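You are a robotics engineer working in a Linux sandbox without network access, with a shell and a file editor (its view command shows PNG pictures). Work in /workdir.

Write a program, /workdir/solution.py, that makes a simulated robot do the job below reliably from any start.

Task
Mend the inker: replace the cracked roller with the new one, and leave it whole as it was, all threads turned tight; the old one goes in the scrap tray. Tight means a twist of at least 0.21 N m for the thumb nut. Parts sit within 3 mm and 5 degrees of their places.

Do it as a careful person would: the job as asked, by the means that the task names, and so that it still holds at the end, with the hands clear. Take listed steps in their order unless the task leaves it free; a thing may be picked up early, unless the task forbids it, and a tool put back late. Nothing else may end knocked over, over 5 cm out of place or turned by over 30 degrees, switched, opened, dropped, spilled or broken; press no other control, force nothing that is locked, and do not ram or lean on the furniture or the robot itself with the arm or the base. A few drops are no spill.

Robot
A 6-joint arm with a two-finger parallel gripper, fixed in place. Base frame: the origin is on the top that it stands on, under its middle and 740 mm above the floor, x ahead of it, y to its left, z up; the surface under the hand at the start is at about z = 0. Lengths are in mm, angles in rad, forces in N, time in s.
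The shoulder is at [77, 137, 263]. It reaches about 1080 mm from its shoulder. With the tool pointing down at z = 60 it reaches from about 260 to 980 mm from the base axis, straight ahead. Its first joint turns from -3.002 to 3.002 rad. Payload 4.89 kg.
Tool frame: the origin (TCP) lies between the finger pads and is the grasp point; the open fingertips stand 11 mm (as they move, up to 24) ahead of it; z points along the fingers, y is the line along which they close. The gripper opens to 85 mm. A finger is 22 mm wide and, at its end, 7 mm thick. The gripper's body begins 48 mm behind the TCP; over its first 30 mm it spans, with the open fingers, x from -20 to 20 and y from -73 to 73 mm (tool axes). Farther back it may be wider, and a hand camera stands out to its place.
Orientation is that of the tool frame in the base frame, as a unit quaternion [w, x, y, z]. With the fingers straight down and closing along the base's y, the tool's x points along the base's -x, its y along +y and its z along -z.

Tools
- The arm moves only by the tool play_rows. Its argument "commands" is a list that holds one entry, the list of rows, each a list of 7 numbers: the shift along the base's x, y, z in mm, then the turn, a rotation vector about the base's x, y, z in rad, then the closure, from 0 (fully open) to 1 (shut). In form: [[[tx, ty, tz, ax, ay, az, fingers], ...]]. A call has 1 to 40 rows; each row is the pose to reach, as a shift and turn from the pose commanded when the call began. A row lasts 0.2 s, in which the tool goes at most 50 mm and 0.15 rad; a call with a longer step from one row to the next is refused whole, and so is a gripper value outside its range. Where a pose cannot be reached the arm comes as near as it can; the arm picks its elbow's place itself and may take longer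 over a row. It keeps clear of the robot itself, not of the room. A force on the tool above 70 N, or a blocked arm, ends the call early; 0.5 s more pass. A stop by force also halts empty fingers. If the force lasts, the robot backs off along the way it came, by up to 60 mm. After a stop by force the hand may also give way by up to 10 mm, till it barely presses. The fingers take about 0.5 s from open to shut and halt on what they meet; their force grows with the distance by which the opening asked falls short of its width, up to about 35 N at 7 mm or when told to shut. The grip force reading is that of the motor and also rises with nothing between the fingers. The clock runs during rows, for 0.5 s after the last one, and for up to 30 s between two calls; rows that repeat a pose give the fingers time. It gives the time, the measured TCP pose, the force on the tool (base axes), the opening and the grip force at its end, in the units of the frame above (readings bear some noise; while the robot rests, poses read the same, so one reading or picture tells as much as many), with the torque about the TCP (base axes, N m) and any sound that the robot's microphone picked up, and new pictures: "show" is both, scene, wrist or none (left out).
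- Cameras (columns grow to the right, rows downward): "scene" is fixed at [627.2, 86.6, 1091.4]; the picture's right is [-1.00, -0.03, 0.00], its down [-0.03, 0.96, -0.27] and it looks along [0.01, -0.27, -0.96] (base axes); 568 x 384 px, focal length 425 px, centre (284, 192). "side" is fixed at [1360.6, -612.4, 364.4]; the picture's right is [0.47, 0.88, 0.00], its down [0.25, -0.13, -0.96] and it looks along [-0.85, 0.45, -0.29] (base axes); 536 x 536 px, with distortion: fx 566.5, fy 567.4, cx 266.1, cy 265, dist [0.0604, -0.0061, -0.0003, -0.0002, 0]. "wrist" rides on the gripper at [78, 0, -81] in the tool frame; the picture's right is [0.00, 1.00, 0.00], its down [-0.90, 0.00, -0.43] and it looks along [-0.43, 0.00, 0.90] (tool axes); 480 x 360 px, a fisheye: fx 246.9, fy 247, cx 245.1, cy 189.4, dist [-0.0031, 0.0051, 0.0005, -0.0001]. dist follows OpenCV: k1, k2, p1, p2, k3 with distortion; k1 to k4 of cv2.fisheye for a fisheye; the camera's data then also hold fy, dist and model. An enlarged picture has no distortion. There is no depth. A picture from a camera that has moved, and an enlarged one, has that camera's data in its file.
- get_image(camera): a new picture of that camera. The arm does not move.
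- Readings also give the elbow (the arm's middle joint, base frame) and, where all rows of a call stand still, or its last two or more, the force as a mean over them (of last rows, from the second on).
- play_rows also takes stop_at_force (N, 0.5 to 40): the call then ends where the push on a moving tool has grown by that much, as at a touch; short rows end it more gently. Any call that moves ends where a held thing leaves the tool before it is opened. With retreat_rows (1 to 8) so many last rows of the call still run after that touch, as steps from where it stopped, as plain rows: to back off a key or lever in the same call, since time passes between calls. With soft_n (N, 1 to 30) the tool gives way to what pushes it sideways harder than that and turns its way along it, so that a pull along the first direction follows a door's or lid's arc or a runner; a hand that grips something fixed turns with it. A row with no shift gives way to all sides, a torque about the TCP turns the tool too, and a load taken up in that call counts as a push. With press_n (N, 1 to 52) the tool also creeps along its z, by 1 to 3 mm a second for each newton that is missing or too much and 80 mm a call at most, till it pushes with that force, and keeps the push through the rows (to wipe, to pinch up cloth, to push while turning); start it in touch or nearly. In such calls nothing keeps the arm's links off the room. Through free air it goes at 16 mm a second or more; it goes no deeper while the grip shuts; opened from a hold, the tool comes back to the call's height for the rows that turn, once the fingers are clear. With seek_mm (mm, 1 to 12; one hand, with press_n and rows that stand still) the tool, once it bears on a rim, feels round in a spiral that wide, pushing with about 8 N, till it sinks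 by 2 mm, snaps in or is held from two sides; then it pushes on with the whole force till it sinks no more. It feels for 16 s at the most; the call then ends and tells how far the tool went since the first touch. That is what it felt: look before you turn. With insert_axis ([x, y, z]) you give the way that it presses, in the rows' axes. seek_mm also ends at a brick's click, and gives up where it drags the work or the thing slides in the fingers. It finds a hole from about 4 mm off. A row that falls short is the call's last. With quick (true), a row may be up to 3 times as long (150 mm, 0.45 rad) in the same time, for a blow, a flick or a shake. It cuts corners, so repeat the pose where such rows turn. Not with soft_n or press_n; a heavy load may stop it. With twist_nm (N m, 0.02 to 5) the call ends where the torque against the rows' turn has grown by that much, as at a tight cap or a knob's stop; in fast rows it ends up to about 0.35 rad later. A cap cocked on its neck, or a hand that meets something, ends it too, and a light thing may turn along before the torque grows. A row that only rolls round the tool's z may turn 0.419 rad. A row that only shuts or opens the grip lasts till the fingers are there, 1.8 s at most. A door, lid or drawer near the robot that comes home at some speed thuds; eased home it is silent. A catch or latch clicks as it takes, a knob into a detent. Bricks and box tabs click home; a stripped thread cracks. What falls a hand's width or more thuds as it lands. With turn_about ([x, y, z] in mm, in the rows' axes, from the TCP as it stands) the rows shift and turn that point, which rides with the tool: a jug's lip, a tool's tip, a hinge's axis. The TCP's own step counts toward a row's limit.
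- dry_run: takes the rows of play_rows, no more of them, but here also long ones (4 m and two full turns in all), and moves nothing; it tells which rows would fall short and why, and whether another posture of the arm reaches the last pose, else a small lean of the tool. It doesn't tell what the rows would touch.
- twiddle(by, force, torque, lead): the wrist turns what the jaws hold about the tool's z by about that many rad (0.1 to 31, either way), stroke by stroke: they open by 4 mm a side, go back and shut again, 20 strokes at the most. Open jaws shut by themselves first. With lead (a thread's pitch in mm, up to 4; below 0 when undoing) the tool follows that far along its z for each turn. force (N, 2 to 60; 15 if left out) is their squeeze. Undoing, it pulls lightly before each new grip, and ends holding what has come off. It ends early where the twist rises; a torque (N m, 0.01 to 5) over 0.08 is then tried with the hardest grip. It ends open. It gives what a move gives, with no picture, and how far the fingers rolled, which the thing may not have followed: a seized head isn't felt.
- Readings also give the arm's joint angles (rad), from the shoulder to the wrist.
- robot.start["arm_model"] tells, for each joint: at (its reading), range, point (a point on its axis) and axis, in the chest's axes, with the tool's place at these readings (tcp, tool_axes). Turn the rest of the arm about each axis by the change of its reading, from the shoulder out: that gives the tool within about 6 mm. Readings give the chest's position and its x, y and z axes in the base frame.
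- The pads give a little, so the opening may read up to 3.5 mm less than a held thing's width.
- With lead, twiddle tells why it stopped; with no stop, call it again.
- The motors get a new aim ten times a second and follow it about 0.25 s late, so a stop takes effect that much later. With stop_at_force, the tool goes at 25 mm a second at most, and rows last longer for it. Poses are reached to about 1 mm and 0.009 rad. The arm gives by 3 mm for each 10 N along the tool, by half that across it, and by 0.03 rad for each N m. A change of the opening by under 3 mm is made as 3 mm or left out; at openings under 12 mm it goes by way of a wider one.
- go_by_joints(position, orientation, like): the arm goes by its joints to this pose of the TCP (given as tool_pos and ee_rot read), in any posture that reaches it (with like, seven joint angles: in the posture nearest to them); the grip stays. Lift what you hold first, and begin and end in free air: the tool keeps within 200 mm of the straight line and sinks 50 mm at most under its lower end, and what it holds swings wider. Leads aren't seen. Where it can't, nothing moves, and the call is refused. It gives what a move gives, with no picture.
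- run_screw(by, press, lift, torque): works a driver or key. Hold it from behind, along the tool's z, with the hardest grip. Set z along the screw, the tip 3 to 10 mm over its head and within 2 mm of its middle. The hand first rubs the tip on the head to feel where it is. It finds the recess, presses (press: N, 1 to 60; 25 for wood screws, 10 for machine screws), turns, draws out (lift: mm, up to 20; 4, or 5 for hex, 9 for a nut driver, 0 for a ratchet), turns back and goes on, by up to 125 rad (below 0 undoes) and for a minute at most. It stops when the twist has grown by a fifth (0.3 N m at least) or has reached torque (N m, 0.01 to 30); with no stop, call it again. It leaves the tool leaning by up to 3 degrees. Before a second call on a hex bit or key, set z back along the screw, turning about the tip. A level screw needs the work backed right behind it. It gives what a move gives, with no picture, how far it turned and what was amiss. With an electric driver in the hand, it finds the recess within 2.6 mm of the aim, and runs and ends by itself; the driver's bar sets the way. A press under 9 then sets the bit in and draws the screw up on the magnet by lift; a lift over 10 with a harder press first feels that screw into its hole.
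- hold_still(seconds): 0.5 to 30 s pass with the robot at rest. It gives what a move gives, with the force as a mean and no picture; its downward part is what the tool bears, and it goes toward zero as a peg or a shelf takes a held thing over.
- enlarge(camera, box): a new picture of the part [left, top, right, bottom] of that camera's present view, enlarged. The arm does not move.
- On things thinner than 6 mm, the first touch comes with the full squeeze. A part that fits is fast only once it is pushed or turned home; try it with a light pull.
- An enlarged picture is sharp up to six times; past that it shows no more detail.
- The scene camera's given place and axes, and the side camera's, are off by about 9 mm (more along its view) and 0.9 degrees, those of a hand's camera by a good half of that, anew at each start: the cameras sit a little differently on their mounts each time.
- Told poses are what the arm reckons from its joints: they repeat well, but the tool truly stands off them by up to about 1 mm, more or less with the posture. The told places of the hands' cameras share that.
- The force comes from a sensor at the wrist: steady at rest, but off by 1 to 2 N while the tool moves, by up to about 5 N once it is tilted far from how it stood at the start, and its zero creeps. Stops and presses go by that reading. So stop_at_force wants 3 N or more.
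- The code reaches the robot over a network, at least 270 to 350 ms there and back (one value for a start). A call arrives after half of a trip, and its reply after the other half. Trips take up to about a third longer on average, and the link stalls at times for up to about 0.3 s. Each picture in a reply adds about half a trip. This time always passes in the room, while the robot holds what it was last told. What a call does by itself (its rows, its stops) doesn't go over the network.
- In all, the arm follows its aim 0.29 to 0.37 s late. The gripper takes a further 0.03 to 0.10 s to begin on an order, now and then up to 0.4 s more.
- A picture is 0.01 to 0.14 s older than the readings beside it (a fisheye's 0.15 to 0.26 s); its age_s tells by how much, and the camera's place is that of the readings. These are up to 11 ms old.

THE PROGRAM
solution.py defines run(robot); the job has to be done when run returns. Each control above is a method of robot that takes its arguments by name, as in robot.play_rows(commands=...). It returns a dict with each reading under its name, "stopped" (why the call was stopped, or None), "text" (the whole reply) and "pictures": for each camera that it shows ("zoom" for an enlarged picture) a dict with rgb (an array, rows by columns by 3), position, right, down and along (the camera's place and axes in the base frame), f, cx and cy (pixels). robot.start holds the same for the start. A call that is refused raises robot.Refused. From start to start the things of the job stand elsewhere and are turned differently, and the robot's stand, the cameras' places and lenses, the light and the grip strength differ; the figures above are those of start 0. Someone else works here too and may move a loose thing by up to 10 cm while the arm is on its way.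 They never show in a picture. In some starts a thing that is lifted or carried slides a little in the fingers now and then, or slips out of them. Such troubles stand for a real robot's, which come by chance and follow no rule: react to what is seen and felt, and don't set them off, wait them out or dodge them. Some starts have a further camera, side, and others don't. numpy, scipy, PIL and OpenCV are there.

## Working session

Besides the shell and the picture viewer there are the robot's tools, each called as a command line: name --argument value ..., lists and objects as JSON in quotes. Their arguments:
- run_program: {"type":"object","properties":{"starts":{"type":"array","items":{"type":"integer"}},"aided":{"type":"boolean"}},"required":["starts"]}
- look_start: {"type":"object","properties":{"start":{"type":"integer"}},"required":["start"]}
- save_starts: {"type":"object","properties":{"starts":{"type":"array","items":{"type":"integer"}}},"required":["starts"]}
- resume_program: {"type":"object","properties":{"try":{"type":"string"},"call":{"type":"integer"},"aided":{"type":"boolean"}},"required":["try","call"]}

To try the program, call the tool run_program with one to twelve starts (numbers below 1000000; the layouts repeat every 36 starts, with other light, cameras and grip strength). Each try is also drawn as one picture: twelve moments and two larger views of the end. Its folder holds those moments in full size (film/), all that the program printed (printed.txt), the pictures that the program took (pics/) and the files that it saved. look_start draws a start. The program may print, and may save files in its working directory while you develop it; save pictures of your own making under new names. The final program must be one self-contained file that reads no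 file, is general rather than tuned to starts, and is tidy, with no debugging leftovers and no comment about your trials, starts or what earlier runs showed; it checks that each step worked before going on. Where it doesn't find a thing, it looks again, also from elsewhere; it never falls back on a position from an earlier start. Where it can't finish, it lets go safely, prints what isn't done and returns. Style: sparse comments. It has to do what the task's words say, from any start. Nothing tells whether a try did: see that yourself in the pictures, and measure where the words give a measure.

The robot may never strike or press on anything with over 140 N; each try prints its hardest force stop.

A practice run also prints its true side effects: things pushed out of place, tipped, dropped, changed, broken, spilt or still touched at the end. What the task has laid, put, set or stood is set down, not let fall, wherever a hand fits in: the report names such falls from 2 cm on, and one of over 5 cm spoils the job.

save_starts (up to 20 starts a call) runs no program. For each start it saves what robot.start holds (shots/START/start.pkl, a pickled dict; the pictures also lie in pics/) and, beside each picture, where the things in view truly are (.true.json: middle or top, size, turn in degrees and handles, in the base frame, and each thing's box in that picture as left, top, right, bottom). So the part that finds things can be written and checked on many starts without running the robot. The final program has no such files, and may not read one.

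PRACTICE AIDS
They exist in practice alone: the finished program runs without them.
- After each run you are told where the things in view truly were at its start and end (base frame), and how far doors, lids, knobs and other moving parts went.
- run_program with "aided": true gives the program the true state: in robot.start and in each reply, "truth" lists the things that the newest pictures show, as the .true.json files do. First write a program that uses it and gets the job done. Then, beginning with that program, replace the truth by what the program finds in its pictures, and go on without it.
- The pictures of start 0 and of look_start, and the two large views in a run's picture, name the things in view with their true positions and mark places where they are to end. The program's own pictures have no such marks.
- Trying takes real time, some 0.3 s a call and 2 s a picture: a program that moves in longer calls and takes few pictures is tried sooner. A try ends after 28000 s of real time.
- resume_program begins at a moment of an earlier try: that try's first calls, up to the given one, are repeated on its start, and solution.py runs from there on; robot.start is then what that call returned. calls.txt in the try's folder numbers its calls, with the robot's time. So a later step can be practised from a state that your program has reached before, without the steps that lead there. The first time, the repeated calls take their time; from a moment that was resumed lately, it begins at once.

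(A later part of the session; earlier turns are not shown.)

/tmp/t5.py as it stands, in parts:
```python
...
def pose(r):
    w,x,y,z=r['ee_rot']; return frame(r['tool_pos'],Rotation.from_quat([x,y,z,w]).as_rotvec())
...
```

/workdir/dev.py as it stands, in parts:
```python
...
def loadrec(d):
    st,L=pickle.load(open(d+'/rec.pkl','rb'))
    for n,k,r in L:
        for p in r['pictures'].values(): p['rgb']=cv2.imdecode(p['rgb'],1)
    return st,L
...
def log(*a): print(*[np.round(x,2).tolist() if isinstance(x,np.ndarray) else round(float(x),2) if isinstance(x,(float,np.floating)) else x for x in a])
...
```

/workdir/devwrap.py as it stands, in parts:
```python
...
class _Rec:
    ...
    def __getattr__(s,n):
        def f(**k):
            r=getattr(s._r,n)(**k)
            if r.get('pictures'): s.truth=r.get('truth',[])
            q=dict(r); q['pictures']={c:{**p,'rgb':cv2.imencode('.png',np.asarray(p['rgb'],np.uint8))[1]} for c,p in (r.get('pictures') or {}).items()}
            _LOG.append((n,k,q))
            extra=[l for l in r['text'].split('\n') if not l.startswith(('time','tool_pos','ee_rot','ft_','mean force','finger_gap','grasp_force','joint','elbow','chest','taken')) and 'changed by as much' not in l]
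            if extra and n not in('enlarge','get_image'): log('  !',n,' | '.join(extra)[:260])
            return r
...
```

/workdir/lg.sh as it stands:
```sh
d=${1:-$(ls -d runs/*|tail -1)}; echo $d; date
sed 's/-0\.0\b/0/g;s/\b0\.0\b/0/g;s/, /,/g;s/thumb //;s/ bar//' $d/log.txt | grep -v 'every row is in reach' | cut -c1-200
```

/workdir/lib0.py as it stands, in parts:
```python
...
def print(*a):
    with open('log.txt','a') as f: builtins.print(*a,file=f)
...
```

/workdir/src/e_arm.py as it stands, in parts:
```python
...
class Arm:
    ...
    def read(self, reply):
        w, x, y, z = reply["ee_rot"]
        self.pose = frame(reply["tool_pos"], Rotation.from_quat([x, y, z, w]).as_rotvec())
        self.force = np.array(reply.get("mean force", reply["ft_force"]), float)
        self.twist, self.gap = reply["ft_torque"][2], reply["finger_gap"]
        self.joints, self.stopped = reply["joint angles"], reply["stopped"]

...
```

```bash
cd /workdir; for s in 0 4 29; do sh lg.sh runs/013_start$s | sed -n '/== cracked/,$p' | head -16; sh lg.sh runs/013_start$s | grep 'survey scrap' | head -4; echo; done; sh lg.sh runs/013_start4 | tail -12
```

```text
[211] == cracked roller scrap
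[212] plan cracked roller (0,0,14.0 y0.0 p0.0 r0.0 FLIP) 52.0
[217] closed 0 37.7 [-0.71,-0.7,3.03] (565.0,-170.6,55.2 y135.2 p0.1 r0.3 FLIP)
[219] grip cracked roller 1.31 (0,0,-11.0 y0 p-0.1 r0.0) ERR [0.6,-0.4,2.3] t0
[221] grip cracked roller 1.47 (0.1,-0.1,-11.1 y-0.1 p0.4 r0.0) ERR [-0.2,-0.2,2.5] t0
[227] sight cracked roller 1.21 (731.0,-450.4,25.4 y135.0 p1.7 r0) ERR [0,-0.4,2.4] t0
[229] survey scrap tray 0.5 (684.2,-401.7,15.0 y134.7 p0.0 r0.0)
[229] survey cradle 0.68 (335.6,-16.0,4.0 y151.6 p0.0 r0.0)
[229] survey new roller 0.51 (339.4,108.9,18.8 y94.3 p0.0 r0.0)
[229] == cracked roller scrap
[232] sight cracked roller 1.18 (730.8,-450.3,25.7 y135.0 p1.5 r0.0) ERR [-0.2,-0.3,2.7] t0
[233] plan cracked roller (0,0,14.0 y0.0 p0.0 r0.0 FLIP) 52.0
[236] sight cracked roller 1.24 (731.0,-450.3,25.2 y135.0 p1.3 r0.0) ERR [0,-0.3,2.2] t0
[239] closed 0 37.7 [-0.98,-0.19,2.97] (731.4,-450.8,38.1 y135.0 p1.5 r0.1 FLIP)
[241] grip cracked roller 1.46 (0.1,-0.1,-12.7 y0.2 p-1.5 r0) ERR [0.6,-0.1,2.5] t0
[243] grip cracked roller 1.46 (0,-0.1,-12.5 y0.1 p-1.4 r0) ERR [0.2,-0.8,2.2] t0
[15] survey scrap tray 0.77 (730.9,-450.1,15.0 y135.0 p0.0 r0.0)
[141] survey scrap tray 0.75 (731.7,-450.5,15.0 y135.0 p0.0 r0.0)
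[211] survey scrap tray 0.75 (731.4,-450.7,15.0 y134.9 p0.0 r0.0)
[229] survey scrap tray 0.5 (684.2,-401.7,15.0 y134.7 p0.0 r0.0)

[216] == cracked roller scrap
[217] plan cracked roller (0,0,14.0 y0.0 p0.0 r0.0 FLIP) 52.0
[222] closed 0 37.6 [-0.31,0.74,0.41] (494.6,-241.6,54.3 y134.8 p-0.5 r-0.3 FLIP)
[224] grip cracked roller 1.34 (0.4,0.1,-10.7 y0.3 p0.9 r0) ERR [0.4,-0.5,1.5] t13
[226] grip cracked roller 1.47 (0.4,0.1,-10.7 y0.3 p0.9 r0.0) ERR [0.1,-0.3,2.2] t14
[233] sight cracked roller 1.28 (660.2,-522.1,25.2 y134.4 p1.2 r0.1) ERR [-0.8,-0.1,2.2] t13
[235] survey scrap tray 0.51 (609.0,-471.3,15.0 y134.5 p0.0 r0.0)
[235] survey cradle 0.8 (248.9,-40.2,4.0 y137.2 p0.0 r0.0)
[235] survey new roller 0.61 (364.6,36.8,18.8 y110.1 p0.0 r0.0)
[235] == cracked roller scrap
[238] sight cracked roller 1.26 (660.0,-522.2,25.1 y134.4 p1.4 r0.0) ERR [-1.0,-0.2,2.1] t13
[239] plan cracked roller (0,0,14.0 y0.0 p0.0 r0.0 FLIP) 52.0
[242] sight cracked roller 1.34 (660.0,-522.1,25.2 y134.4 p1.4 r0) ERR [-1.0,-0.1,2.2] t13
[245] closed 0 37.6 [-0.88,0.07,0.38] (660.4,-522.3,38.3 y134.3 p1.2 r0.1 FLIP)
[247] grip cracked roller 1.41 (-0.1,0.1,-13.4 y0.1 p-1.0 r0) ERR [-0.3,-0.7,2.2] t13
[249] grip cracked roller 1.41 (-0.1,0.1,-13.4 y0.1 p-0.7 r0) ERR [-0.1,-0.2,2.0] t13
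[15] survey scrap tray 0.78 (660.0,-521.8,15.0 y135.0 p0.0 r0.0)
[146] survey scrap tray 0.77 (659.7,-521.6,15.0 y134.8 p0.0 r0.0)
[216] survey scrap tray 0.77 (660.1,-521.9,15.0 y134.8 p0.0 r0.0)
[235] survey scrap tray 0.51 (609.0,-471.3,15.0 y134.5 p0.0 r0.0)

[215] == cracked roller scrap
[216] plan cracked roller (0,0,14.0 y0.0 p0.0 r0.0 FLIP) 52.0
[221] closed 0 37.6 [-1.08,0.53,0.49] (470.5,-120.9,54.6 y-180.0 p0 r-0.1 FLIP)
[223] grip cracked roller 1.39 (0.1,-0.4,-10.3 y0.2 p-0.2 r0.0) ERR [0.5,0.5,2.0] t0
[225] grip cracked roller 1.45 (0.1,-0.4,-10.3 y0.1 p0.2 r0) ERR [0.3,0.8,2.7] t0
[232] sight cracked roller 1.33 (788.0,-202.2,25.1 y179.6 p1.0 r0.1) ERR [0,0.8,2.1] t0
[234] survey scrap tray 0.53 (715.4,-201.6,15.0 y179.6 p0.0 r0.0)
[234] survey cradle 0.46 (143.4,-200.6,4.0 y170.3 p0.0 r0.0)
[234] survey new roller 0.6 (226.8,-94.3,23.2 y85.8 p-3.6 r0.2)
[234] == cracked roller scrap
[237] sight cracked roller 1.31 (788.1,-202.3,24.9 y179.6 p1.1 r0.0) ERR [0.1,0.7,1.9] t0
[238] plan cracked roller (0,0,14.0 y0.0 p0.0 r0.0 FLIP) 52.0
[241] sight cracked roller 1.31 (788.0,-202.3,25.0 y179.6 p1.1 r0) ERR [0,0.7,2.0] t0
[244] closed 0 37.6 [-0.32,-0.19,0.19] (788.4,-202.3,37.7 y179.3 p0.7 r0 FLIP)
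[246] grip cracked roller 1.44 (0.4,-0.5,-12.4 y0.3 p-0.9 r0.0) ERR [0.3,0.4,2.5] t0
[248] grip cracked roller 1.42 (0.4,-0.4,-12.1 y0.3 p-0.8 r0) ERR [0.3,0.2,2.6] t0
[15] survey scrap tray 0.77 (786.0,-201.2,15.0 y-0.6 p0.0 r0.0)
[145] survey scrap tray 0.77 (787.0,-201.1,15.0 y-180.0 p0.0 r0.0)
[215] survey scrap tray 0.76 (787.7,-201.6,15.0 y-0.2 p0.0 r0.0)
[234] survey scrap tray 0.53 (715.4,-201.6,15.0 y179.6 p0.0 r0.0)

[291] survey scrap tray 0.77 (667.1,-527.9,15.0 y134.6 p0.0 r0.0)
[291] survey cradle 0.72 (254.2,-43.4,4.0 y136.9 p0.0 r0.0)
[291] survey new roller 0.58 (365.0,37.1,18.8 y110.1 p0.0 r0.0)
[291] park cracked roller False
[293] survey scrap tray 0.77 (667.4,-528.4,15.0 y134.4 p0.0 r0.0)
[293] survey cradle 0.71 (254.7,-44.1,4.0 y136.7 p0.0 r0.0)
[293] survey new roller 0.56 (365.2,36.6,18.8 y110.1 p0.0 r0.0)
[293] park cracked roller False
[295] survey scrap tray 0.77 (667.4,-528.4,15.0 y134.4 p0.0 r0.0)
[295] survey cradle 0.71 (254.1,-43.6,4.0 y136.8 p0.0 r0.0)
[295] survey new roller 0.58 (365.4,36.3,18.8 y110.0 p0.0 r0.0)
[300] cpu 14.35
```

```bash
cd /workdir && sh lg.sh runs/013_start27 | sed -n '/== new roller/,$p' | grep -v -E 'level|sight|touch' | cut -c1-150; sh lg.sh runs/013_start27 | grep -B3 -A2 '70 N'
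```

```text
[258] == new roller insert
[259]   ! dry_run would fall short: row 9,10,11 (row 9: the arm would meet the robot's body; short by 12.0 mm and 0.035 rad; no clear posture reaches 
[260]   ! play_rows stops so far: 1,the hardest at 70 N
[262]   ! dry_run would fall short: row 2,3,4,5,6,7,8 (row 2: the arm would meet the robot's body; short by 24.0 mm and 0.035 rad; no clear posture re
[263]   ! dry_run would fall short: row 2,3,4,5,8 (row 2: the arm would meet the robot's body; short by 8.0 mm and 0.017 rad; no clear posture reaches
[264]   ! dry_run would fall short: row 16,17,18,19,20,21,22,23,24,25,26,27,28,29,30,31 (row 16: the arm would meet the robot's body; short by 2.0 mm 
[265] plan new roller (0,4.9,13.1 y0.0 p0.0 r20.6 FLIP) 45.0
[266]   ! play_rows stops so far: 1,the hardest at 70 N
[267]   ! play_rows stops so far: 1,the hardest at 70 N
[268]   ! play_rows stops so far: 1,the hardest at 70 N
[270]   ! play_rows stops so far: 1,the hardest at 70 N
[271]   ! play_rows stops so far: 1,the hardest at 70 N
[272]   ! play_rows stops so far: 1,the hardest at 70 N
[272] closed 0 37.6 [-0.64,-1.2,2.93] (60.0,278.6,38.0 y56.7 p-0.1 r20.8 FLIP)
[273]   ! play_rows stops so far: 1,the hardest at 70 N
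[274] grip new roller 1.47 (0,0.1,-11.0 y-0.1 p0.3 r0) ERR [0,-0.5,0.1] t2
[275]   ! play_rows stops so far: 1,the hardest at 70 N
[276] grip new roller 1.49 (0.1,0.3,-10.6 y-0.1 p0.2 r0) ERR [0.6,0.3,0.7] t22
[277]   ! play_rows stops so far: 1,the hardest at 70 N
[278] grip new roller 1.52 (0,0.2,-10.5 y-0.1 p0.1 r0.0) ERR [0.2,-0.3,0.8] t22
[279]   ! play_rows stops so far: 1,the hardest at 70 N
[280]   ! play_rows stops so far: 1,the hardest at 70 N
[281] grip new roller 1.48 (0,0.1,-10.5 y-0.1 p0.1 r0.0) ERR [0.1,-0.3,1.6] t22
[281] insert new roller 0 left 1.51 spare 0 [[0.1,-0.2,1.3],[-0.7,-0.2,2.0]] [0.1,0.5,-2.6]
[282]   ! play_rows stops so far: 1,the hardest at 70 N
[283]   ! play_rows stops so far: 1,the hardest at 70 N
[284]   ! play_rows stops so far: 1,the hardest at 70 N
[285] == copper rider insert
[287]   ! play_rows stops so far: 1,the hardest at 70 N
[289] plan copper rider (0,0,18.9 y0.0 p0.0 r0.0 FLIP) 44.0
[290]   ! play_rows stops so far: 1,the hardest at 70 N
[291]   ! play_rows stops so far: 1,the hardest at 70 N
[293]   ! play_rows stops so far: 1,the hardest at 70 N
[294]   ! play_rows stops so far: 1,the hardest at 70 N
[295]   ! play_rows stops so far: 1,the hardest at 70 N
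[295] closed 0 29.6 [-0.39,-0.48,0.7] (-66.1,769.5,32.1 y-90.2 p-0.2 r0.1 FLIP)
[296]   ! play_rows stops so far: 1,the hardest at 70 N
[297] grip copper rider 1.59 (-0.6,0.2,-17.0 y0.1 p0.3 r0.0) ERR [0.3,0.3,0.2] t1
[298]   ! play_rows stops so far: 1,the hardest at 70 N
[299] grip copper rider 1.63 (-0.5,0.2,-16.0 y0.0 p0.9 r0.0) ERR [0.3,0,0.4] t1
[300]   ! play_rows stops so far: 1,the hardest at 70 N
[301] grip copper rider 1.59 (-0.5,0.2,-16.0 y0.0 p0.9 r0.0) ERR [0.3,0,1.3] t1
[302]   ! play_rows stops so far: 1,the hardest at 70 N
[303]   ! play_rows stops so far: 1,the hardest at 70 N
[304]   ! play_rows stops so far: 1,the hardest at 70 N
[305]   ! play_rows stops so far: 1,the hardest at 70 N
[306] grip copper rider 1.4 (-0.5,0.2,-16.1 y0.0 p0.8 r0.0) ERR [-0.1,0,1.1] t1
[306] insert copper rider 0 left 6.06 spare 7 [[-0.5,0.2,5.8],[-0.5,0.2,5.9]] [-0.3,0.4,-1.3]
[307]   ! play_rows stops so far: 1,the hardest at 70 N
[308]   ! play_rows stops so far: 1,the hardest at 70 N
[309]   ! play_rows stops so far: 1,the hardest at 70 N
[310]   ! play_rows stops so far: 1,the hardest at 70 N
[311] == second keeper insert
[313]   ! play_rows stops so far: 1,the hardest at 70 N
[315] plan second keeper (-23.0,0,20.6 y0.0 p0.0 r0.0 FLIP) 29.8
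[316]   ! play_rows stops so far: 1,the hardest at 70 N
[317]   ! play_rows stops so far: 1,the hardest at 70 N
[319]   ! play_rows stops so far: 1,the hardest at 70 N
[320]   ! play_rows stops so far: 1,the hardest at 70 N
[321]   ! play_rows stops so far: 1,the hardest at 70 N
[321] closed 0 16.0 [-0.15,-0.59,3.48] (-84.5,341.7,24.2 y-90.2 p-0.2 r0.0 FLIP)
[322]   ! play_rows stops so far: 1,the hardest at 70 N
[323] grip second keeper 1.56 (21.8,0.1,-19.1 y0.2 p1.2 r-0.2) ERR [0,0.4,0] t0
[324]   ! play_rows stops so far: 1,the hardest at 70 N
[325] grip second keeper 1.64 (22.1,0.1,-21.0 y0.1 p-0.7 r0) ERR [0.3,-0.5,-1.4] t2
[326]   ! play_rows stops so far: 1,the hardest at 70 N
[327] grip second keeper 1.57 (22.1,0.2,-20.7 y0.2 p-0.4 r0) ERR [-0.1,0,-1.2] t1
[328]   ! play_rows stops so far: 1,the hardest at 70 N
[329]   ! play_rows stops so far: 1,the hardest at 70 N
[330]   ! play_rows stops so far: 1,the hardest at 70 N
[331] grip second keeper 1.49 (22.0,0.2,-20.6 y0.1 p-0.3 r-0.1) ERR [0.2,0,-1.3] t0
[331] insert second keeper 0 left -0.59 spare 0 [[-0.1,0.4,-1.1],[-0.1,0,-0.5]] [-0.5,0.5,1.2]
[332]   ! play_rows stops so far: 1,the hardest at 70 N
[333]   ! play_rows stops so far: 1,the hardest at 70 N
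[334]   ! play_rows stops so far: 1,the hardest at 70 N
[335] == first keeper insert
[337]   ! play_rows stops so far: 1,the hardest at 70 N
[339] plan first keeper (-23.0,0,20.6 y0.0 p0.0 r0.0 FLIP) 29.8
[340]   ! play_rows stops so far: 1,the hardest at 70 N
[341]   ! play_rows stops so far: 1,the hardest at 70 N
[343]   ! play_rows stops so far: 1,the hardest at 70 N
[344]   ! play_rows stops so far: 1,the hardest at 70 N
[345]   ! play_rows stops so far: 1,the hardest at 70 N
[345] closed 0 16.0 [0.21,0.07,1.93] (37.6,813.0,24.5 y-90.0 p0 r-0.2 FLIP)
[346]   ! play_rows stops so far: 1,the hardest at 70 N
[347] grip first keeper 1.5 (23.2,0.1,-20.8 y0.1 p-0.3 r-0.2) ERR [0.5,-0.2,-1.2] t0
[348]   ! play_rows stops so far: 1,the hardest at 70 N
[349] grip first keeper 1.64 (23.0,0.1,-21.0 y0 p-0.4 r-0.2) ERR [0.6,-0.2,-0.7] t1
[350]   ! play_rows stops so far: 1,the hardest at 70 N
[351] grip first keeper 1.52 (23.1,0.1,-20.3 y-0.1 p0.2 r-0.2) ERR [0,-0.1,-0.4] t1
[352]   ! play_rows stops so far: 1,the hardest at 70 N
[353]   ! play_rows stops so far: 1,the hardest at 70 N
[354]   ! play_rows stops so far: 1,the hardest at 70 N
[355] grip first keeper 1.55 (22.9,0.2,-20.9 y0.0 p-0.1 r-0.2) ERR [0.3,-0.1,-0.2] t0
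[355] insert first keeper 0 left -2.0 spare 0 [[-0.1,-0.1,-1.0],[-0.1,0.1,-0.4]] [0.1,-1.0,3.8]
[356]   ! play_rows stops so far: 1,the hardest at 70 N
[357]   ! play_rows stops so far: 1,the hardest at 70 N
[358]   ! play_rows stops so far: 1,the hardest at 70 N
[359] == finger guard insert
[361]   ! play_rows stops so far: 1,the hardest at 70 N
[363] plan finger guard (0,0,21.9 y0.0 p0.0 r0.0 FLIP) 36.0
[364]   ! play_rows stops so far: 1,the hardest at 70 N
[365]   ! play_rows stops so far: 1,the hardest at 70 N
[367]   ! play_rows stops so far: 1,the hardest at 70 N
[368]   ! play_rows stops so far: 1,the hardest at 70 N
[369]   ! play_rows stops so far: 1,the hardest at 70 N
[369] closed 0 22.0 [0.2,-0.4,2.56] (-44.3,529.4,24.3 y-89.8 p0.1 r-0.1 FLIP)
[370]   ! play_rows stops so far: 1,the hardest at 70 N
[371] grip finger guard 1.81 (-0.7,0.1,-21.8 y-0.1 p-0.1 r0) ERR [0.3,0,-0.9] t0
[372]   ! play_rows stops so far: 1,the hardest at 70 N
[373] grip finger guard 1.83 (-0.8,0.2,-21.6 y-0.1 p0 r0) ERR [0.6,0.2,-0.8] t0
[374]   ! play_rows stops so far: 1,the hardest at 70 N
[375] grip finger guard 1.81 (-0.8,0.2,-21.6 y-0.1 p0.0 r0) ERR [0.5,0.4,-0.8] t0
[376]   ! play_rows stops so far: 1,the hardest at 70 N
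[377]   ! play_rows stops so far: 1,the hardest at 70 N
[378] grip finger guard 1.85 (-0.7,0.2,-21.5 y0 p-0.1 r0.1) ERR [0.4,0,-0.6] t0
[378] insert finger guard 0 left -0.48 spare 0 [[0.4,0.1,-0.4],[-0.4,0.1,-0.8]] [0.3,-0.6,1.4]
[379]   ! play_rows stops so far: 1,the hardest at 70 N
[380]   ! play_rows stops so far: 1,the hardest at 70 N
[381]   ! play_rows stops so far: 1,the hardest at 70 N
[382] == second nut screw
[384]   ! play_rows stops so far: 1,the hardest at 70 N
[386] plan second nut (0,0,17.3 y0.0 p0.0 r0.0 FLIP) 41.4
[387]   ! play_rows stops so far: 1,the hardest at 70 N
[388]   ! play_rows stops so far: 1,the hardest at 70 N
[390]   ! play_rows stops so far: 1,the hardest at 70 N
[391]   ! play_rows stops so far: 1,the hardest at 70 N
[392]   ! play_rows stops so far: 1,the hardest at 70 N
[392] closed 0 26.0 [0.21,-0.41,1.87] (-26.1,369.9,23.8 y-0.3 p0 r0 FLIP)
[393]   ! play_rows stops so far: 1,the hardest at 70 N
[394] grip second nut 1.65 (-1.3,0.2,-15.7 y0 p0.1 r0.1) ERR [-0.2,0.1,0.2] t0
[395]   ! play_rows stops so far: 1,the hardest at 70 N
[396] grip second nut 1.52 (-1.4,0.2,-15.8 y0 p0.1 r0.0) ERR [0,-0.6,0.4] t0
[397]   ! play_rows stops so far: 1,the hardest at 70 N
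[398] grip second nut 1.48 (-1.3,0.2,-15.7 y0 p0.1 r-0.1) ERR [-0.1,-0.3,0] t0
[399]   ! play_rows stops so far: 1,the hardest at 70 N
[400]   ! play_rows stops so far: 1,the hardest at 70 N
[401]   ! play_rows stops so far: 1,the hardest at 70 N
[402]   ! play_rows stops so far: 1,the hardest at 70 N
[403]   ! play_rows stops so far: 1,the hardest at 70 N
[403] start -0.09 False 0.05 [-3.2,-1.5,4.3] [34.1,424.9,117.5] ecc [-0.18,-1.26]
[404]   ! play_rows stops so far: 1,the hardest at 70 N
[404] pull -4.8 [-3.21,1.01,-4.33] [34.1,424.9,117.5] 26.0
[405]   ! play_rows stops so far: 1,the hardest at 70 N
[406]   ! play_rows stops so far: 1,the hardest at 70 N
[407]   ! play_rows stops so far: 1,the hardest at 70 N
[408]   ! play_rows stops so far: 1,the hardest at 70 N
[409]   ! play_rows stops so far: 1,the hardest at 70 N
[410]   ! play_rows stops so far: 1,the hardest at 70 N
[411]   ! play_rows stops so far: 1,the hardest at 70 N
[412]   ! play_rows stops so far: 1,the hardest at 70 N
[413]   ! play_rows stops so far: 1,the hardest at 70 N
[413] stroke 4.08 False 0.03 [0.5,0.4,-0.2] 27.6
[414]   ! play_rows stops so far: 1,the hardest at 70 N
[415]   ! play_rows stops so far: 1,the hardest at 70 N
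[416]   ! play_rows stops so far: 1,the hardest at 70 N
[417]   ! play_rows stops so far: 1,the hardest at 70 N
[418]   ! play_rows stops so far: 1,the hardest at 70 N
[419]   ! play_rows stops so far: 1,the hardest at 70 N
[420]   ! play_rows stops so far: 1,the hardest at 70 N
[420] stroke 3.15 False -0.01 [0.6,0.2,-1.7] 27.6
[421]   ! play_rows stops so far: 1,the hardest at 70 N
[422]   ! play_rows stops so far: 1,the hardest at 70 N
[423]   ! play_rows stops so far: 1,the hardest at 70 N
[424]   ! play_rows stops so far: 1,the hardest at 70 N
[425]   ! play_rows stops so far: 1,the hardest at 70 N
[426]   ! play_rows stops so far: 1,the hardest at 70 N
[427]   ! play_rows stops so far: 1,the hardest at 70 N
[427] stroke 2.23 False -0.03 [0.8,0.6,0.3] 26.0
[428]   ! play_rows stops so far: 1,the hardest at 70 N
[429]   ! play_rows stops so far: 1,the hardest at 70 N
[430]   ! play_rows stops so far: 1,the hardest at 70 N
[431]   ! play_rows stops so far: 1,the hardest at 70 N
[432]   ! play_rows stops so far: 1,the hardest at 70 N
[432] stroke 1.31 False 0.02 [-3.1,3.9,0.3] 27.6
[433]   ! play_rows stops so far: 1,the hardest at 70 N
[434]   ! play_rows stops so far: 1,the hardest at 70 N
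[435]   ! play_rows stops so far: 1,the hardest at 70 N
[436]   ! play_rows stops so far: 1,the hardest at 70 N
[437]   ! play_rows stops so far: 1,the hardest at 70 N
[438]   ! play_rows stops so far: 1,the hardest at 70 N
[439]   ! play_rows stops so far: 1,the hardest at 70 N
[439] stroke 0.39 False -0.01 [0.2,0.6,0.2] 27.2
[440]   ! play_rows stops so far: 1,the hardest at 70 N
[441]   ! play_rows stops so far: 1,the hardest at 70 N
[442]   ! play_rows stops so far: 1,the hardest at 70 N
[443]   ! play_rows stops so far: 1,the hardest at 70 N
[444]   ! play_rows stops so far: 1,the hardest at 70 N | stopped in row 22: the torque grew by the amount asked; the commanded pose is now the measur
[444] stroke -0.08 True -0.21 [0.1,-0.6,0.4] 26.0
[445]   ! play_rows stops so far: 1,the hardest at 70 N
[445] tighten 0.12 26.0
[446]   ! play_rows stops so far: 1,the hardest at 70 N
[446] tighten 0.29 26.0
[447]   ! play_rows stops so far: 1,the hardest at 70 N
[447] tighten 0.16 26.0
[448]   ! play_rows stops so far: 1,the hardest at 70 N
[448] tighten 0.28 26.0
[449]   ! play_rows stops so far: 1,the hardest at 70 N
[449] tighten 0.45 26.0
[450]   ! play_rows stops so far: 1,the hardest at 70 N
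[451]   ! play_rows stops so far: 1,the hardest at 70 N
[452] down 1.6 (0.1,0,-0.4 y0.0 p0 r0.0) ERR [0.2,-0.1,0.1] t0
[452] == first nut screw
[454]   ! play_rows stops so far: 1,the hardest at 70 N
[456] plan first nut (0,0,17.3 y0.0 p0.0 r0.0 FLIP) 41.4
[457]   ! play_rows stops so far: 1,the hardest at 70 N
[458]   ! play_rows stops so far: 1,the hardest at 70 N
[460]   ! play_rows stops so far: 1,the hardest at 70 N
[461]   ! play_rows stops so far: 1,the hardest at 70 N
[462]   ! play_rows stops so far: 1,the hardest at 70 N
[462] closed 0 27.6 [-0.3,0.36,0.85] (-11.2,680.7,23.9 y0.6 p0 r0.0 FLIP)
[463]   ! play_rows stops so far: 1,the hardest at 70 N
[464] grip first nut 1.8 (-1.2,0.2,-16.3 y0.2 p-0.5 r0.2) ERR [0.1,-0.4,-1.2] t0
[465]   ! play_rows heard: thud | stops so far: 1,the hardest at 70 N | stopped in row 7: the held thing left the tool; the commanded pose is now the 
[465] LOST first nut (4.3,658.9,142.9 y21.6 p0 r0.0 FLIP)
[466]   ! play_rows stops so far: 1,the hardest at 70 N
[467]   ! play_rows stops so far: 1,the hardest at 70 N
[467] == first nut screw
[469]   ! play_rows stops so far: 1,the hardest at 70 N
[471]   ! play_rows stops so far: 1,the hardest at 70 N
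[472]   ! play_rows stops so far: 1,the hardest at 70 N
[474]   ! play_rows stops so far: 1,the hardest at 70 N
[475] hunt first nut 1.1 (-74.1,663.5,11.6 y13.9 p11.7 r77.4) ERR [-0.5,0.9,-1.6] t90
[475] hunt first nut 1.05 (36.8,615.5,86.0 y120.9 p-11.0 r-25.2) ERR [111.5,-48.3,71.7] t90
[475] hunt first nut 1.05 (36.8,615.8,85.6 y63.1 p18.8 r-17.2) ERR [111.4,-48.0,71.2] t90
[477]   ! play_rows stops so far: 1,the hardest at 70 N
[478]   ! play_rows stops so far: 1,the hardest at 70 N
[480] plan first nut (0,-17.3,0 y-118.9 p-90.0 r0.0) 41.4
[481]   ! play_rows stops so far: 1,the hardest at 70 N
[482]   ! play_rows stops so far: 1,the hardest at 70 N
[484]   ! play_rows stops so far: 1,the hardest at 70 N
[485]   ! play_rows stops so far: 1,the hardest at 70 N
[486]   ! play_rows stops so far: 1,the hardest at 70 N
[486] closed 0 26.0 [0.56,-0.22,0.81] (-74.3,665.3,30.2 y-75.8 p0.0 r0.0 FLIP)
[487]   ! play_rows stops so far: 1,the hardest at 70 N
[488] grip first nut 1.35 (-0.6,0.2,-17.4 y-142.1 p89.8 r0.1) ERR [0.2,0.4,-0.2] t90
[489] park first nut (112.0,-260.0,14.1 y-0.2 p55.2 r-0.2)
[490]   ! play_rows stops so far: 1,the hardest at 70 N
[491] grip first nut 1.35 (-0.3,0.2,-17.1 y-104.5 p89.9 r0.1) ERR [0.1,-0.8,0.3] t55
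[492]   ! play_rows stops so far: 1,the hardest at 70 N
[493]   ! play_rows stops so far: 1,the hardest at 70 N
[494]   ! play_rows stops so far: 1,the hardest at 70 N
[495]   ! play_rows stops so far: 1,the hardest at 70 N
[496]   ! play_rows stops so far: 1,the hardest at 70 N
< truncated lines 245-562 >
...N
[369]   ! play_rows stops so far: 1,the hardest at 70 N
[369] closed 0 22.0 [0.2,-0.4,2.56] (-44.3,529.4,24.3 y-89.8 p0.1 r-0.1 FLIP)
[370]   ! play_rows stops so far: 1,the hardest at 70 N
[371] grip finger guard 1.81 (-0.7,0.1,-21.8 y-0.1 p-0.1 r0) ERR [0.3,0,-0.9] t0
[372]   ! play_rows stops so far: 1,the hardest at 70 N
[373] grip finger guard 1.83 (-0.8,0.2,-21.6 y-0.1 p0 r0) ERR [0.6,0.2,-0.8] t0
[374]   ! play_rows stops so far: 1,the hardest at 70 N
[375] grip finger guard 1.81 (-0.8,0.2,-21.6 y-0.1 p0.0 r0) ERR [0.5,0.4,-0.8] t0
[376]   ! play_rows stops so far: 1,the hardest at 70 N
[377]   ! play_rows stops so far: 1,the hardest at 70 N
[378] grip finger guard 1.85 (-0.7,0.2,-21.5 y0 p-0.1 r0.1) ERR [0.4,0,-0.6] t0
[378] insert finger guard 0 left -0.48 spare 0 [[0.4,0.1,-0.4],[-0.4,0.1,-0.8]] [0.3,-0.6,1.4]
[379]   ! play_rows stops so far: 1,the hardest at 70 N
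[380]   ! play_rows stops so far: 1,the hardest at 70 N
[381]   ! play_rows stops so far: 1,the hardest at 70 N
[382] sight finger guard 1.89 (34.6,519.7,85.4 y-89.8 p0.2 r0.4) ERR [0.6,-0.3,-0.6] t0
[382] == second nut screw
[384]   ! play_rows stops so far: 1,the hardest at 70 N
[385] sight second nut 1.54 (-26.8,369.5,7.0 y-31.9 p0.3 r-0.1) ERR [0.2,-0.5,-1.5] t0
[385]   level 1.51 (-26.4,369.5,8.0 y-0.2 p0.0 r0) ERR [0.6,-0.5,-0.5] t0
[386] plan second nut (0,0,17.3 y0.0 p0.0 r0.0 FLIP) 41.4
[387]   ! play_rows stops so far: 1,the hardest at 70 N
[388]   ! play_rows stops so far: 1,the hardest at 70 N
[389] sight second nut 1.6 (-26.3,369.4,8.7 y-0.2 p0.8 r-0.1) ERR [0.7,-0.6,0.2] t0
[389]   level 1.6 (-26.6,369.4,8.0 y-0.2 p0.0 r0) ERR [0.4,-0.6,-0.5] t0
[390]   ! play_rows stops so far: 1,the hardest at 70 N
[391]   ! play_rows stops so far: 1,the hardest at 70 N
[392]   ! play_rows stops so far: 1,the hardest at 70 N
[392] closed 0 26.0 [0.21,-0.41,1.87] (-26.1,369.9,23.8 y-0.3 p0 r0 FLIP)
[393]   ! play_rows stops so far: 1,the hardest at 70 N
[394] grip second nut 1.65 (-1.3,0.2,-15.7 y0 p0.1 r0.1) ERR [-0.2,0.1,0.2] t0
[395]   ! play_rows stops so far: 1,the hardest at 70 N
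[396] grip second nut 1.52 (-1.4,0.2,-15.8 y0 p0.1 r0.0) ERR [0,-0.6,0.4] t0
[397]   ! play_rows stops so far: 1,the hardest at 70 N
[398] grip second nut 1.48 (-1.3,0.2,-15.7 y0 p0.1 r-0.1) ERR [-0.1,-0.3,0] t0
[399]   ! play_rows stops so far: 1,the hardest at 70 N
[400]   ! play_rows stops so far: 1,the hardest at 70 N
[401]   ! play_rows stops so far: 1,the hardest at 70 N
[402]   ! play_rows stops so far: 1,the hardest at 70 N
[403]   ! play_rows stops so far: 1,the hardest at 70 N
[403] start -0.09 False 0.05 [-3.2,-1.5,4.3] [34.1,424.9,117.5] ecc [-0.18,-1.26]
[404]   ! play_rows stops so far: 1,the hardest at 70 N
[404] pull -4.8 [-3.21,1.01,-4.33] [34.1,424.9,117.5] 26.0
[405]   ! play_rows stops so far: 1,the hardest at 70 N
[406]   ! play_rows stops so far: 1,the hardest at 70 N
[407]   ! play_rows stops so far: 1,the hardest at 70 N
[408]   ! play_rows stops so far: 1,the hardest at 70 N
[409]   ! play_rows stops so far: 1,the hardest at 70 N
[410]   ! play_rows stops so far: 1,the hardest at 70 N
[411]   ! play_rows stops so far: 1,the hardest at 70 N
[412]   ! play_rows stops so far: 1,the hardest at 70 N
[413]   ! play_rows stops so far: 1,the hardest at 70 N
[413] stroke 4.08 False 0.03 [0.5,0.4,-0.2] 27.6
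[414]   ! play_rows stops so far: 1,the hardest at 70 N
[415]   ! play_rows stops so far: 1,the hardest at 70 N
[416]   ! play_rows stops so far: 1,the hardest at 70 N
[417]   ! play_rows stops so far: 1,the hardest at 70 N
[418]   ! play_rows stops so far: 1,the hardest at 70 N
[419]   ! play_rows stops so far: 1,the hardest at 70 N
[420]   ! play_rows stops so far: 1,the hardest at 70 N
[420] stroke 3.15 False -0.01 [0.6,0.2,-1.7] 27.6
[421]   ! play_rows stops so far: 1,the hardest at 70 N
[422]   ! play_rows stops so far: 1,the hardest at 70 N
[423]   ! play_rows stops so far: 1,the hardest at 70 N
[424]   ! play_rows stops so far: 1,the hardest at 70 N
[425]   ! play_rows stops so far: 1,the hardest at 70 N
[426]   ! play_rows stops so far: 1,the hardest at 70 N
[427]   ! play_rows stops so far: 1,the hardest at 70 N
[427] stroke 2.23 False -0.03 [0.8,0.6,0.3] 26.0
[428]   ! play_rows stops so far: 1,the hardest at 70 N
[429]   ! play_rows stops so far: 1,the hardest at 70 N
[430]   ! play_rows stops so far: 1,the hardest at 70 N
[431]   ! play_rows stops so far: 1,the hardest at 70 N
[432]   ! play_rows stops so far: 1,the hardest at 70 N
[432] stroke 1.31 False 0.02 [-3.1,3.9,0.3] 27.6
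[433]   ! play_rows stops so far: 1,the hardest at 70 N
[434]   ! play_rows stops so far: 1,the hardest at 70 N
[435]   ! play_rows stops so far: 1,the hardest at 70 N
[436]   ! play_rows stops so far: 1,the hardest at 70 N
[437]   ! play_rows stops so far: 1,the hardest at 70 N
[438]   ! play_rows stops so far: 1,the hardest at 70 N
[439]   ! play_rows stops so far: 1,the hardest at 70 N
[439] stroke 0.39 False -0.01 [0.2,0.6,0.2] 27.2
[440]   ! play_rows stops so far: 1,the hardest at 70 N
[441]   ! play_rows stops so far: 1,the hardest at 70 N
[442]   ! play_rows stops so far: 1,the hardest at 70 N
[443]   ! play_rows stops so far: 1,the hardest at 70 N
[444]   ! play_rows stops so far: 1,the hardest at 70 N | stopped in row 22: the torque grew by the amount asked; the commanded pose is now the measured one
[444] stroke -0.08 True -0.21 [0.1,-0.6,0.4] 26.0
[445]   ! play_rows stops so far: 1,the hardest at 70 N
[445] tighten 0.12 26.0
[446]   ! play_rows stops so far: 1,the hardest at 70 N
[446] tighten 0.29 26.0
[447]   ! play_rows stops so far: 1,the hardest at 70 N
[447] tighten 0.16 26.0
[448]   ! play_rows stops so far: 1,the hardest at 70 N
[448] tighten 0.28 26.0
[449]   ! play_rows stops so far: 1,the hardest at 70 N
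[449] tighten 0.45 26.0
[450]   ! play_rows stops so far: 1,the hardest at 70 N
[451]   ! play_rows stops so far: 1,the hardest at 70 N
[452] down 1.6 (0.1,0,-0.4 y0.0 p0 r0.0) ERR [0.2,-0.1,0.1] t0
[452] == first nut screw
[454]   ! play_rows stops so far: 1,the hardest at 70 N
[455] sight first nut 1.59 (-11.0,680.3,7.6 y0.1 p0.6 r0.1) ERR [0,0.3,-0.9] t0
[455]   level 1.59 (-10.9,680.2,8.0 y0.1 p0.0 r0) ERR [0.1,0.2,-0.5] t0
[456] plan first nut (0,0,17.3 y0.0 p0.0 r0.0 FLIP) 41.4
[457]   ! play_rows stops so far: 1,the hardest at 70 N
[458]   ! play_rows stops so far: 1,the hardest at 70 N
[459] sight first nut 1.62 (-10.6,680.4,9.0 y17.9 p1.0 r-0.1) ERR [0.4,0.4,0.5] t0
[459]   level 1.62 (-11.1,680.3,8.0 y0.1 p0.0 r0.0) ERR [-0.1,0.3,-0.5] t0
[460]   ! play_rows stops so far: 1,the hardest at 70 N
[461]   ! play_rows stops so far: 1,the hardest at 70 N
[462]   ! play_rows stops so far: 1,the hardest at 70 N
[462] closed 0 27.6 [-0.3,0.36,0.85] (-11.2,680.7,23.9 y0.6 p0 r0.0 FLIP)
[463]   ! play_rows stops so far: 1,the hardest at 70 N
[464] grip first nut 1.8 (-1.2,0.2,-16.3 y0.2 p-0.5 r0.2) ERR [0.1,-0.4,-1.2] t0
[465]   ! play_rows heard: thud | stops so far: 1,the hardest at 70 N | stopped in row 7: the held thing left the tool; the commanded pose is now the measured one
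[465] LOST first nut (4.3,658.9,142.9 y21.6 p0 r0.0 FLIP)
[466]   ! play_rows stops so far: 1,the hardest at 70 N
[467]   ! play_rows stops so far: 1,the hardest at 70 N
[467] == first nut screw
[469]   ! play_rows stops so far: 1,the hardest at 70 N
[470] sight first nut 0 (3.1,658.6,8.0 y21.7 p0.0 r0.0) ERR [77.1,-5.4,-6.5] t90
[471]   ! play_rows stops so far: 1,the hardest at 70 N
[472]   ! play_rows stops so far: 1,the hardest at 70 N
[474]   ! play_rows stops so far: 1,the hardest at 70 N
[475] hunt first nut 1.1 (-74.1,663.5,11.6 y13.9 p11.7 r77.4) ERR [-0.5,0.9,-1.6] t90
[475] hunt first nut 1.05 (36.8,615.5,86.0 y120.9 p-11.0 r-25.2) ERR [111.5,-48.3,71.7] t90
[475] hunt first nut 1.05 (36.8,615.8,85.6 y63.1 p18.8 r-17.2) ERR [111.4,-48.0,71.2] t90
[477]   ! play_rows stops so far: 1,the hardest at 70 N
[478]   ! play_rows stops so far: 1,the hardest at 70 N
[479] sight first nut 1.41 (-74.7,664.9,11.3 y13.5 p0.1 r-89.5) ERR [-0.4,-0.6,-1.7] t90
[479]   level 1.3 (-74.2,665.1,13.7 y13.4 p0 r-90.0) ERR [0.2,-0.4,0.7] t90
[480] plan first nut (0,-17.3,0 y-118.9 p-90.0 r0.0) 41.4
[481]   ! play_rows stops so far: 1,the hardest at 70 N
[482]   ! play_rows stops so far: 1,the hardest at 70 N
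[483] sight first nut 1.68 (-74.2,665.1,12.5 y13.3 p0.0 r-89.8) ERR [0.2,-0.4,-0.5] t90
[483]   level 1.48 (-74.1,664.9,13.7 y14.1 p0 r-90.0) ERR [0.2,-0.6,0.7] t90
[484]   ! play_rows stops so far: 1,the hardest at 70 N
[485]   ! play_rows stops so far: 1,the hardest at 70 N
[486]   ! play_rows stops so far: 1,the hardest at 70 N
[486] closed 0 26.0 [0.56,-0.22,0.81] (-74.3,665.3,30.2 y-75.8 p0.0 r0.0 FLIP)
[487]   ! play_rows stops so far: 1,the hardest at 70 N
[488] grip first nut 1.35 (-0.6,0.2,-17.4 y-142.1 p89.8 r0.1) ERR [0.2,0.4,-0.2] t90
[489] park first nut (112.0,-260.0,14.1 y-0.2 p55.2 r-0.2)
[490]   ! play_rows stops so far: 1,the hardest at 70 N
[491] grip first nut 1.35 (-0.3,0.2,-17.1 y-104.5 p89.9 r0.1) ERR [0.1,-0.8,0.3] t55
[492]   ! play_rows stops so far: 1,the hardest at 70 N
[493]   ! play_rows stops so far: 1,the hardest at 70 N
[494]   ! play_rows stops so far: 1,the hardest at 70 N
[495]   ! play_rows stops so far: 1,the hardest at 70 N
[496]   ! play_rows stops so far: 1,the hardest at 70 N
[496] == first nut screw
[498]   ! play_rows stops so far: 1,the hardest at 70 N
[499] sight first nut 1.77 (-21.6,780.9,7.2 y139.3 p0.5 r-0.7) ERR [0.4,-0.1,-1.3] t0
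[499]   level 1.75 (-21.9,780.8,8.0 y179.9 p0.0 r0) ERR [0.1,-0.2,-0.5] t0
[500] plan first nut (0,0,17.3 y0.0 p0.0 r0.0 FLIP) 41.4
[501]   ! play_rows stops so far: 1,the hardest at 70 N
[502]   ! play_rows stops so far: 1,the hardest at 70 N
[503] sight first nut 1.75 (-21.9,780.8,8.0 y150.4 p0.3 r0) ERR [0.1,-0.2,-0.5] t0
[503]   level 1.75 (-21.9,780.8,8.0 y179.9 p0.0 r0.0) ERR [0.1,-0.2,-0.5] t0
[504]   ! play_rows stops so far: 1,the hardest at 70 N
[505]   ! play_rows stops so far: 1,the hardest at 70 N
[506]   ! play_rows stops so far: 1,the hardest at 70 N
[506] closed 0 26.0 [0.11,0.41,1.14] (-22.0,780.9,23.8 y180.0 p0.1 r0.0 FLIP)
[507]   ! play_rows stops so far: 1,the hardest at 70 N
[508] grip first nut 1.71 (-0.7,0.2,-16.1 y0.3 p-0.2 r0.0) ERR [0.4,-0.4,-0.1] t0
[509]   ! play_rows stops so far: 1,the hardest at 70 N
[510]   ! play_rows stops so far: 1,the hardest at 70 N
[511] grip first nut 1.5 (-0.4,0.2,-15.7 y0.3 p0.1 r-0.1) ERR [0.3,-0.1,-0.5] t1
[512]   ! play_rows stops so far: 1,the hardest at 70 N
[513] grip first nut 1.47 (-0.3,0.2,-15.7 y0.3 p0.2 r-0.2) ERR [-0.3,-0.6,0.1] t0
[514]   ! play_rows stops so far: 1,the hardest at 70 N
[515]   ! play_rows stops so far: 1,the hardest at 70 N
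[516]   ! play_rows stops so far: 1,the hardest at 70 N
[517]   ! play_rows stops so far: 1,the hardest at 70 N
[518]   ! play_rows stops so far: 1,the hardest at 70 N
[518] start -0.17 False 0.03 [-2.9,-1.0,3.3] [34.1,616.1,117.3] ecc [-0.12,-0.22]
[519]   ! play_rows stops so far: 1,the hardest at 70 N
[519] pull -3.57 [-2.66,1.3,-3.68] [34.1,616.1,117.3] 25.6
[520]   ! play_rows stops so far: 1,the hardest at 70 N
[521]   ! play_rows stops so far: 1,the hardest at 70 N
[522]   ! play_rows stops so far: 1,the hardest at 70 N
[523]   ! play_rows stops so far: 1,the hardest at 70 N
[524]   ! play_rows stops so far: 1,the hardest at 70 N
[525]   ! play_rows stops so far: 1,the hardest at 70 N
[526]   ! play_rows stops so far: 1,the hardest at 70 N
[526] stroke 4.08 False 0.03 [-2.2,3.5,-0.6] 27.6
[527]   ! play_rows stops so far: 1,the hardest at 70 N
[528]   ! play_rows stops so far: 1,the hardest at 70 N
[529]   ! play_rows stops so far: 1,the hardest at 70 N
[530]   ! play_rows stops so far: 1,the hardest at 70 N
[531]   ! play_rows stops so far: 1,the hardest at 70 N
[531] stroke 3.15 False 0.03 [-2.2,-0.6,0.9] 27.6
[532]   ! play_rows stops so far: 1,the hardest at 70 N
[533]   ! play_rows stops so far: 1,the hardest at 70 N
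[534]   ! play_rows stops so far: 1,the hardest at 70 N
[535]   ! play_rows stops so far: 1,the hardest at 70 N
[536]   ! play_rows stops so far: 1,the hardest at 70 N
[536] stroke 2.23 False 0.02 [-3.3,4.5,0.2] 26.0
[537]   ! play_rows stops so far: 1,the hardest at 70 N
[538]   ! play_rows stops so far: 1,the hardest at 70 N
[539]   ! play_rows stops so far: 1,the hardest at 70 N
[540]   ! play_rows stops so far: 1,the hardest at 70 N
[541]   ! play_rows stops so far: 1,the hardest at 70 N
[541] stroke 1.31 False 0.03 [-2.6,3.9,0.2] 27.9
[542]   ! play_rows stops so far: 1,the hardest at 70 N
[543]   ! play_rows stops so far: 1,the hardest at 70 N
[544]   ! play_rows stops so far: 1,the hardest at 70 N
[545]   ! play_rows stops so far: 1,the hardest at 70 N
[546]   ! play_rows stops so far: 1,the hardest at 70 N
[546] stroke 0.38 False 0.02 [-2.8,0.6,-0.3] 26.0
[547]   ! play_rows stops so far: 1,the hardest at 70 N
[548]   ! play_rows stops so far: 1,the hardest at 70 N
[549]   ! play_rows stops so far: 1,the hardest at 70 N
[550]   ! play_rows stops so far: 1,the hardest at 70 N
[551]   ! play_rows stops so far: 1,the hardest at 70 N
[552]   ! play_rows stops so far: 1,the hardest at 70 N
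[553]   ! play_rows stops so far: 1,the hardest at 70 N | stopped in row 19: the torque grew by the amount asked; the commanded pose is now the measured one
[553] stroke -0.02 True -0.06 [1.5,0.3,0] 27.2
[554]   ! play_rows stops so far: 1,the hardest at 70 N
[554] tighten -0.03 27.2
[555]   ! play_rows stops so far: 1,the hardest at 70 N
[555] tighten 0.02 26.0
[556]   ! play_rows stops so far: 1,the hardest at 70 N
[556] tighten 0.03 26.0
[557]   ! play_rows stops so far: 1,the hardest at 70 N
[557] tighten 0.02 26.0
[558]   ! play_rows stops so far: 1,the hardest at 70 N
[558] tighten 0.02 26.0
[559]   ! play_rows stops so far: 1,the hardest at 70 N
[559] tighten -0.03 26.0
[560]   ! play_rows stops so far: 1,the hardest at 70 N
[560] tighten 0.14 26.0
[561]   ! play_rows stops so far: 1,the hardest at 70 N
[561] tighten 0.05 26.0
[562]   ! play_rows stops so far: 1,the hardest at 70 N
[562] tighten 0.08 26.0
[563]   ! play_rows stops so far: 1,the hardest at 70 N
[563] tighten 0.24 26.0
[564]   ! play_rows stops so far: 1,the hardest at 70 N
[564] tighten 0.2 26.0
[565]   ! play_rows stops so far: 1,the hardest at 70 N
[565] tighten 0.21 26.0
[566]   ! play_rows stops so far: 1,the hardest at 70 N
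[566] tighten 0.33 26.0
[567]   ! play_rows stops so far: 1,the hardest at 70 N
[567] tighten 0.31 26.0
[568]   ! play_rows stops so far: 1,the hardest at 70 N
[568] tighten 0.36 26.0
[569]   ! play_rows stops so far: 1,the hardest at 70 N
[569] tighten 0.47 26.0
[570]   ! play_rows stops so far: 1,the hardest at 70 N
[571]   ! play_rows stops so far: 1,the hardest at 70 N
[572] down 1.71 (-0.2,0.1,-0.4 y0.0 p0.0 r0) ERR [0.7,-0.3,0.1] t0
[573]   ! play_rows stops so far: 1,the hardest at 70 N
[574]   ! play_rows stops so far: 1,the hardest at 70 N
[574] cpu 21.37
```

```bash
cd /workdir && sed -i "s/'elbow','chest','taken'))/'elbow','chest','taken','stops so far'))/" devwrap.py && cat > lg.sh <<'E'
d=${1:-$(ls -d runs/*|tail -1)}
sed 's/-0\.0\b/0/g;s/\b0\.0\b/0/g;s/, /,/g;s/thumb //;s/ bar//;s/; the commanded pose.*//;s/play_rows //' $d/log.txt | grep -v -E 'every row is in reach|hardest at [0-9]+ N$' | cut -c1-${2:-150}
E
cat > /tmp/t9.py <<'E'
exec(open('/workdir/dev.py').read())
st,L=loadrec('runs/013_start27')
i=next(i for i,(n,k,r) in enumerate(L) if 'stops so far' in r['text'])
for j in range(i-3,i+2):
    n,k,r=L[j]; print(j+1,n,len(k.get('commands',[[]])[0]),k.get('commands',[[0]])[0][-1],{a:b for a,b in k.items() if a!='commands'},r.get('tool_pos'),r.get('ft_force'),r.get('joint angles'),r['stopped'])
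print(L[445][2]['text'])
E
python3 /tmp/t9.py
```

```text
185 play_rows 14 [-206.96494, -81.15189, 22.11222, -0.01068, 0.00915, 1.56971, 1.0] {} [-83.5, 342.8, 142.6] [-0.1, -0.4, 0.2] [1.595, 0.0, 0.0, 2.449, 2.433, 1.567, 0.026] None
186 enlarge 0 0 {'camera': 'wrist', 'box': [198, 7, 278, 327]} None None None None
187 play_rows 22 [-0.11055, -0.02579, -108.92634, -0.02367, -0.00049, 0.00028, 1.0] {'stop_at_force': 6} [-84.0, 342.7, 33.6] [0.1, -0.4, 0.1] [1.599, 0.375, 0.0, 2.505, 2.838, 1.569, 0.031] None
188 play_rows 8 [0.0, 0.0, -11.0, 0.0, 0.0, 0.0, 1.0] {'stop_at_force': 4} [-84.3, 342.9, 24.6] [0.2, -0.5, 0.3] [1.599, 0.41, 0.0, 2.506, 2.873, 1.569, 0.031] stopped in row 8: the force on the tool passed its limit at 70 N (the readings are from after the stop); the commanded pose is now the measured one
189 play_rows 2 [0.0, 0.0, 0.0, 0.0, 0.0, 0.0, 0.69647] {} [-84.3, 342.9, 24.5] [0.1, -0.7, 0.2] [1.599, 0.41, 0.0, 2.506, 2.873, 1.569, 0.031] None
time: 949.4
tool_pos: [33.8, 423.4, 115.4]
ee_rot: [0.0, -0.58, 0.815, -0.001]
ft_force: [0.4, 0.1, 0.6]
ft_torque: [-0.01, 0.06, 0.3]
finger_gap: 26.0
grasp_force: 45.8
joint angles: [1.312, 0.19, 0.0, 2.347, 2.536, 1.573, 0.073]
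elbow: [74.0, 79.0, 679.9]
joints allow a turn about the tool's z of: [2.967, -3.142]
chest position: [-0.1, 0.0, 263.0]
chest axes: [[1.0, 0.0, 0.0], [0.0, 1.0, 0.0], [0.0, 0.0, 1.0]]
stops so far: 1, the hardest at 70 N
```

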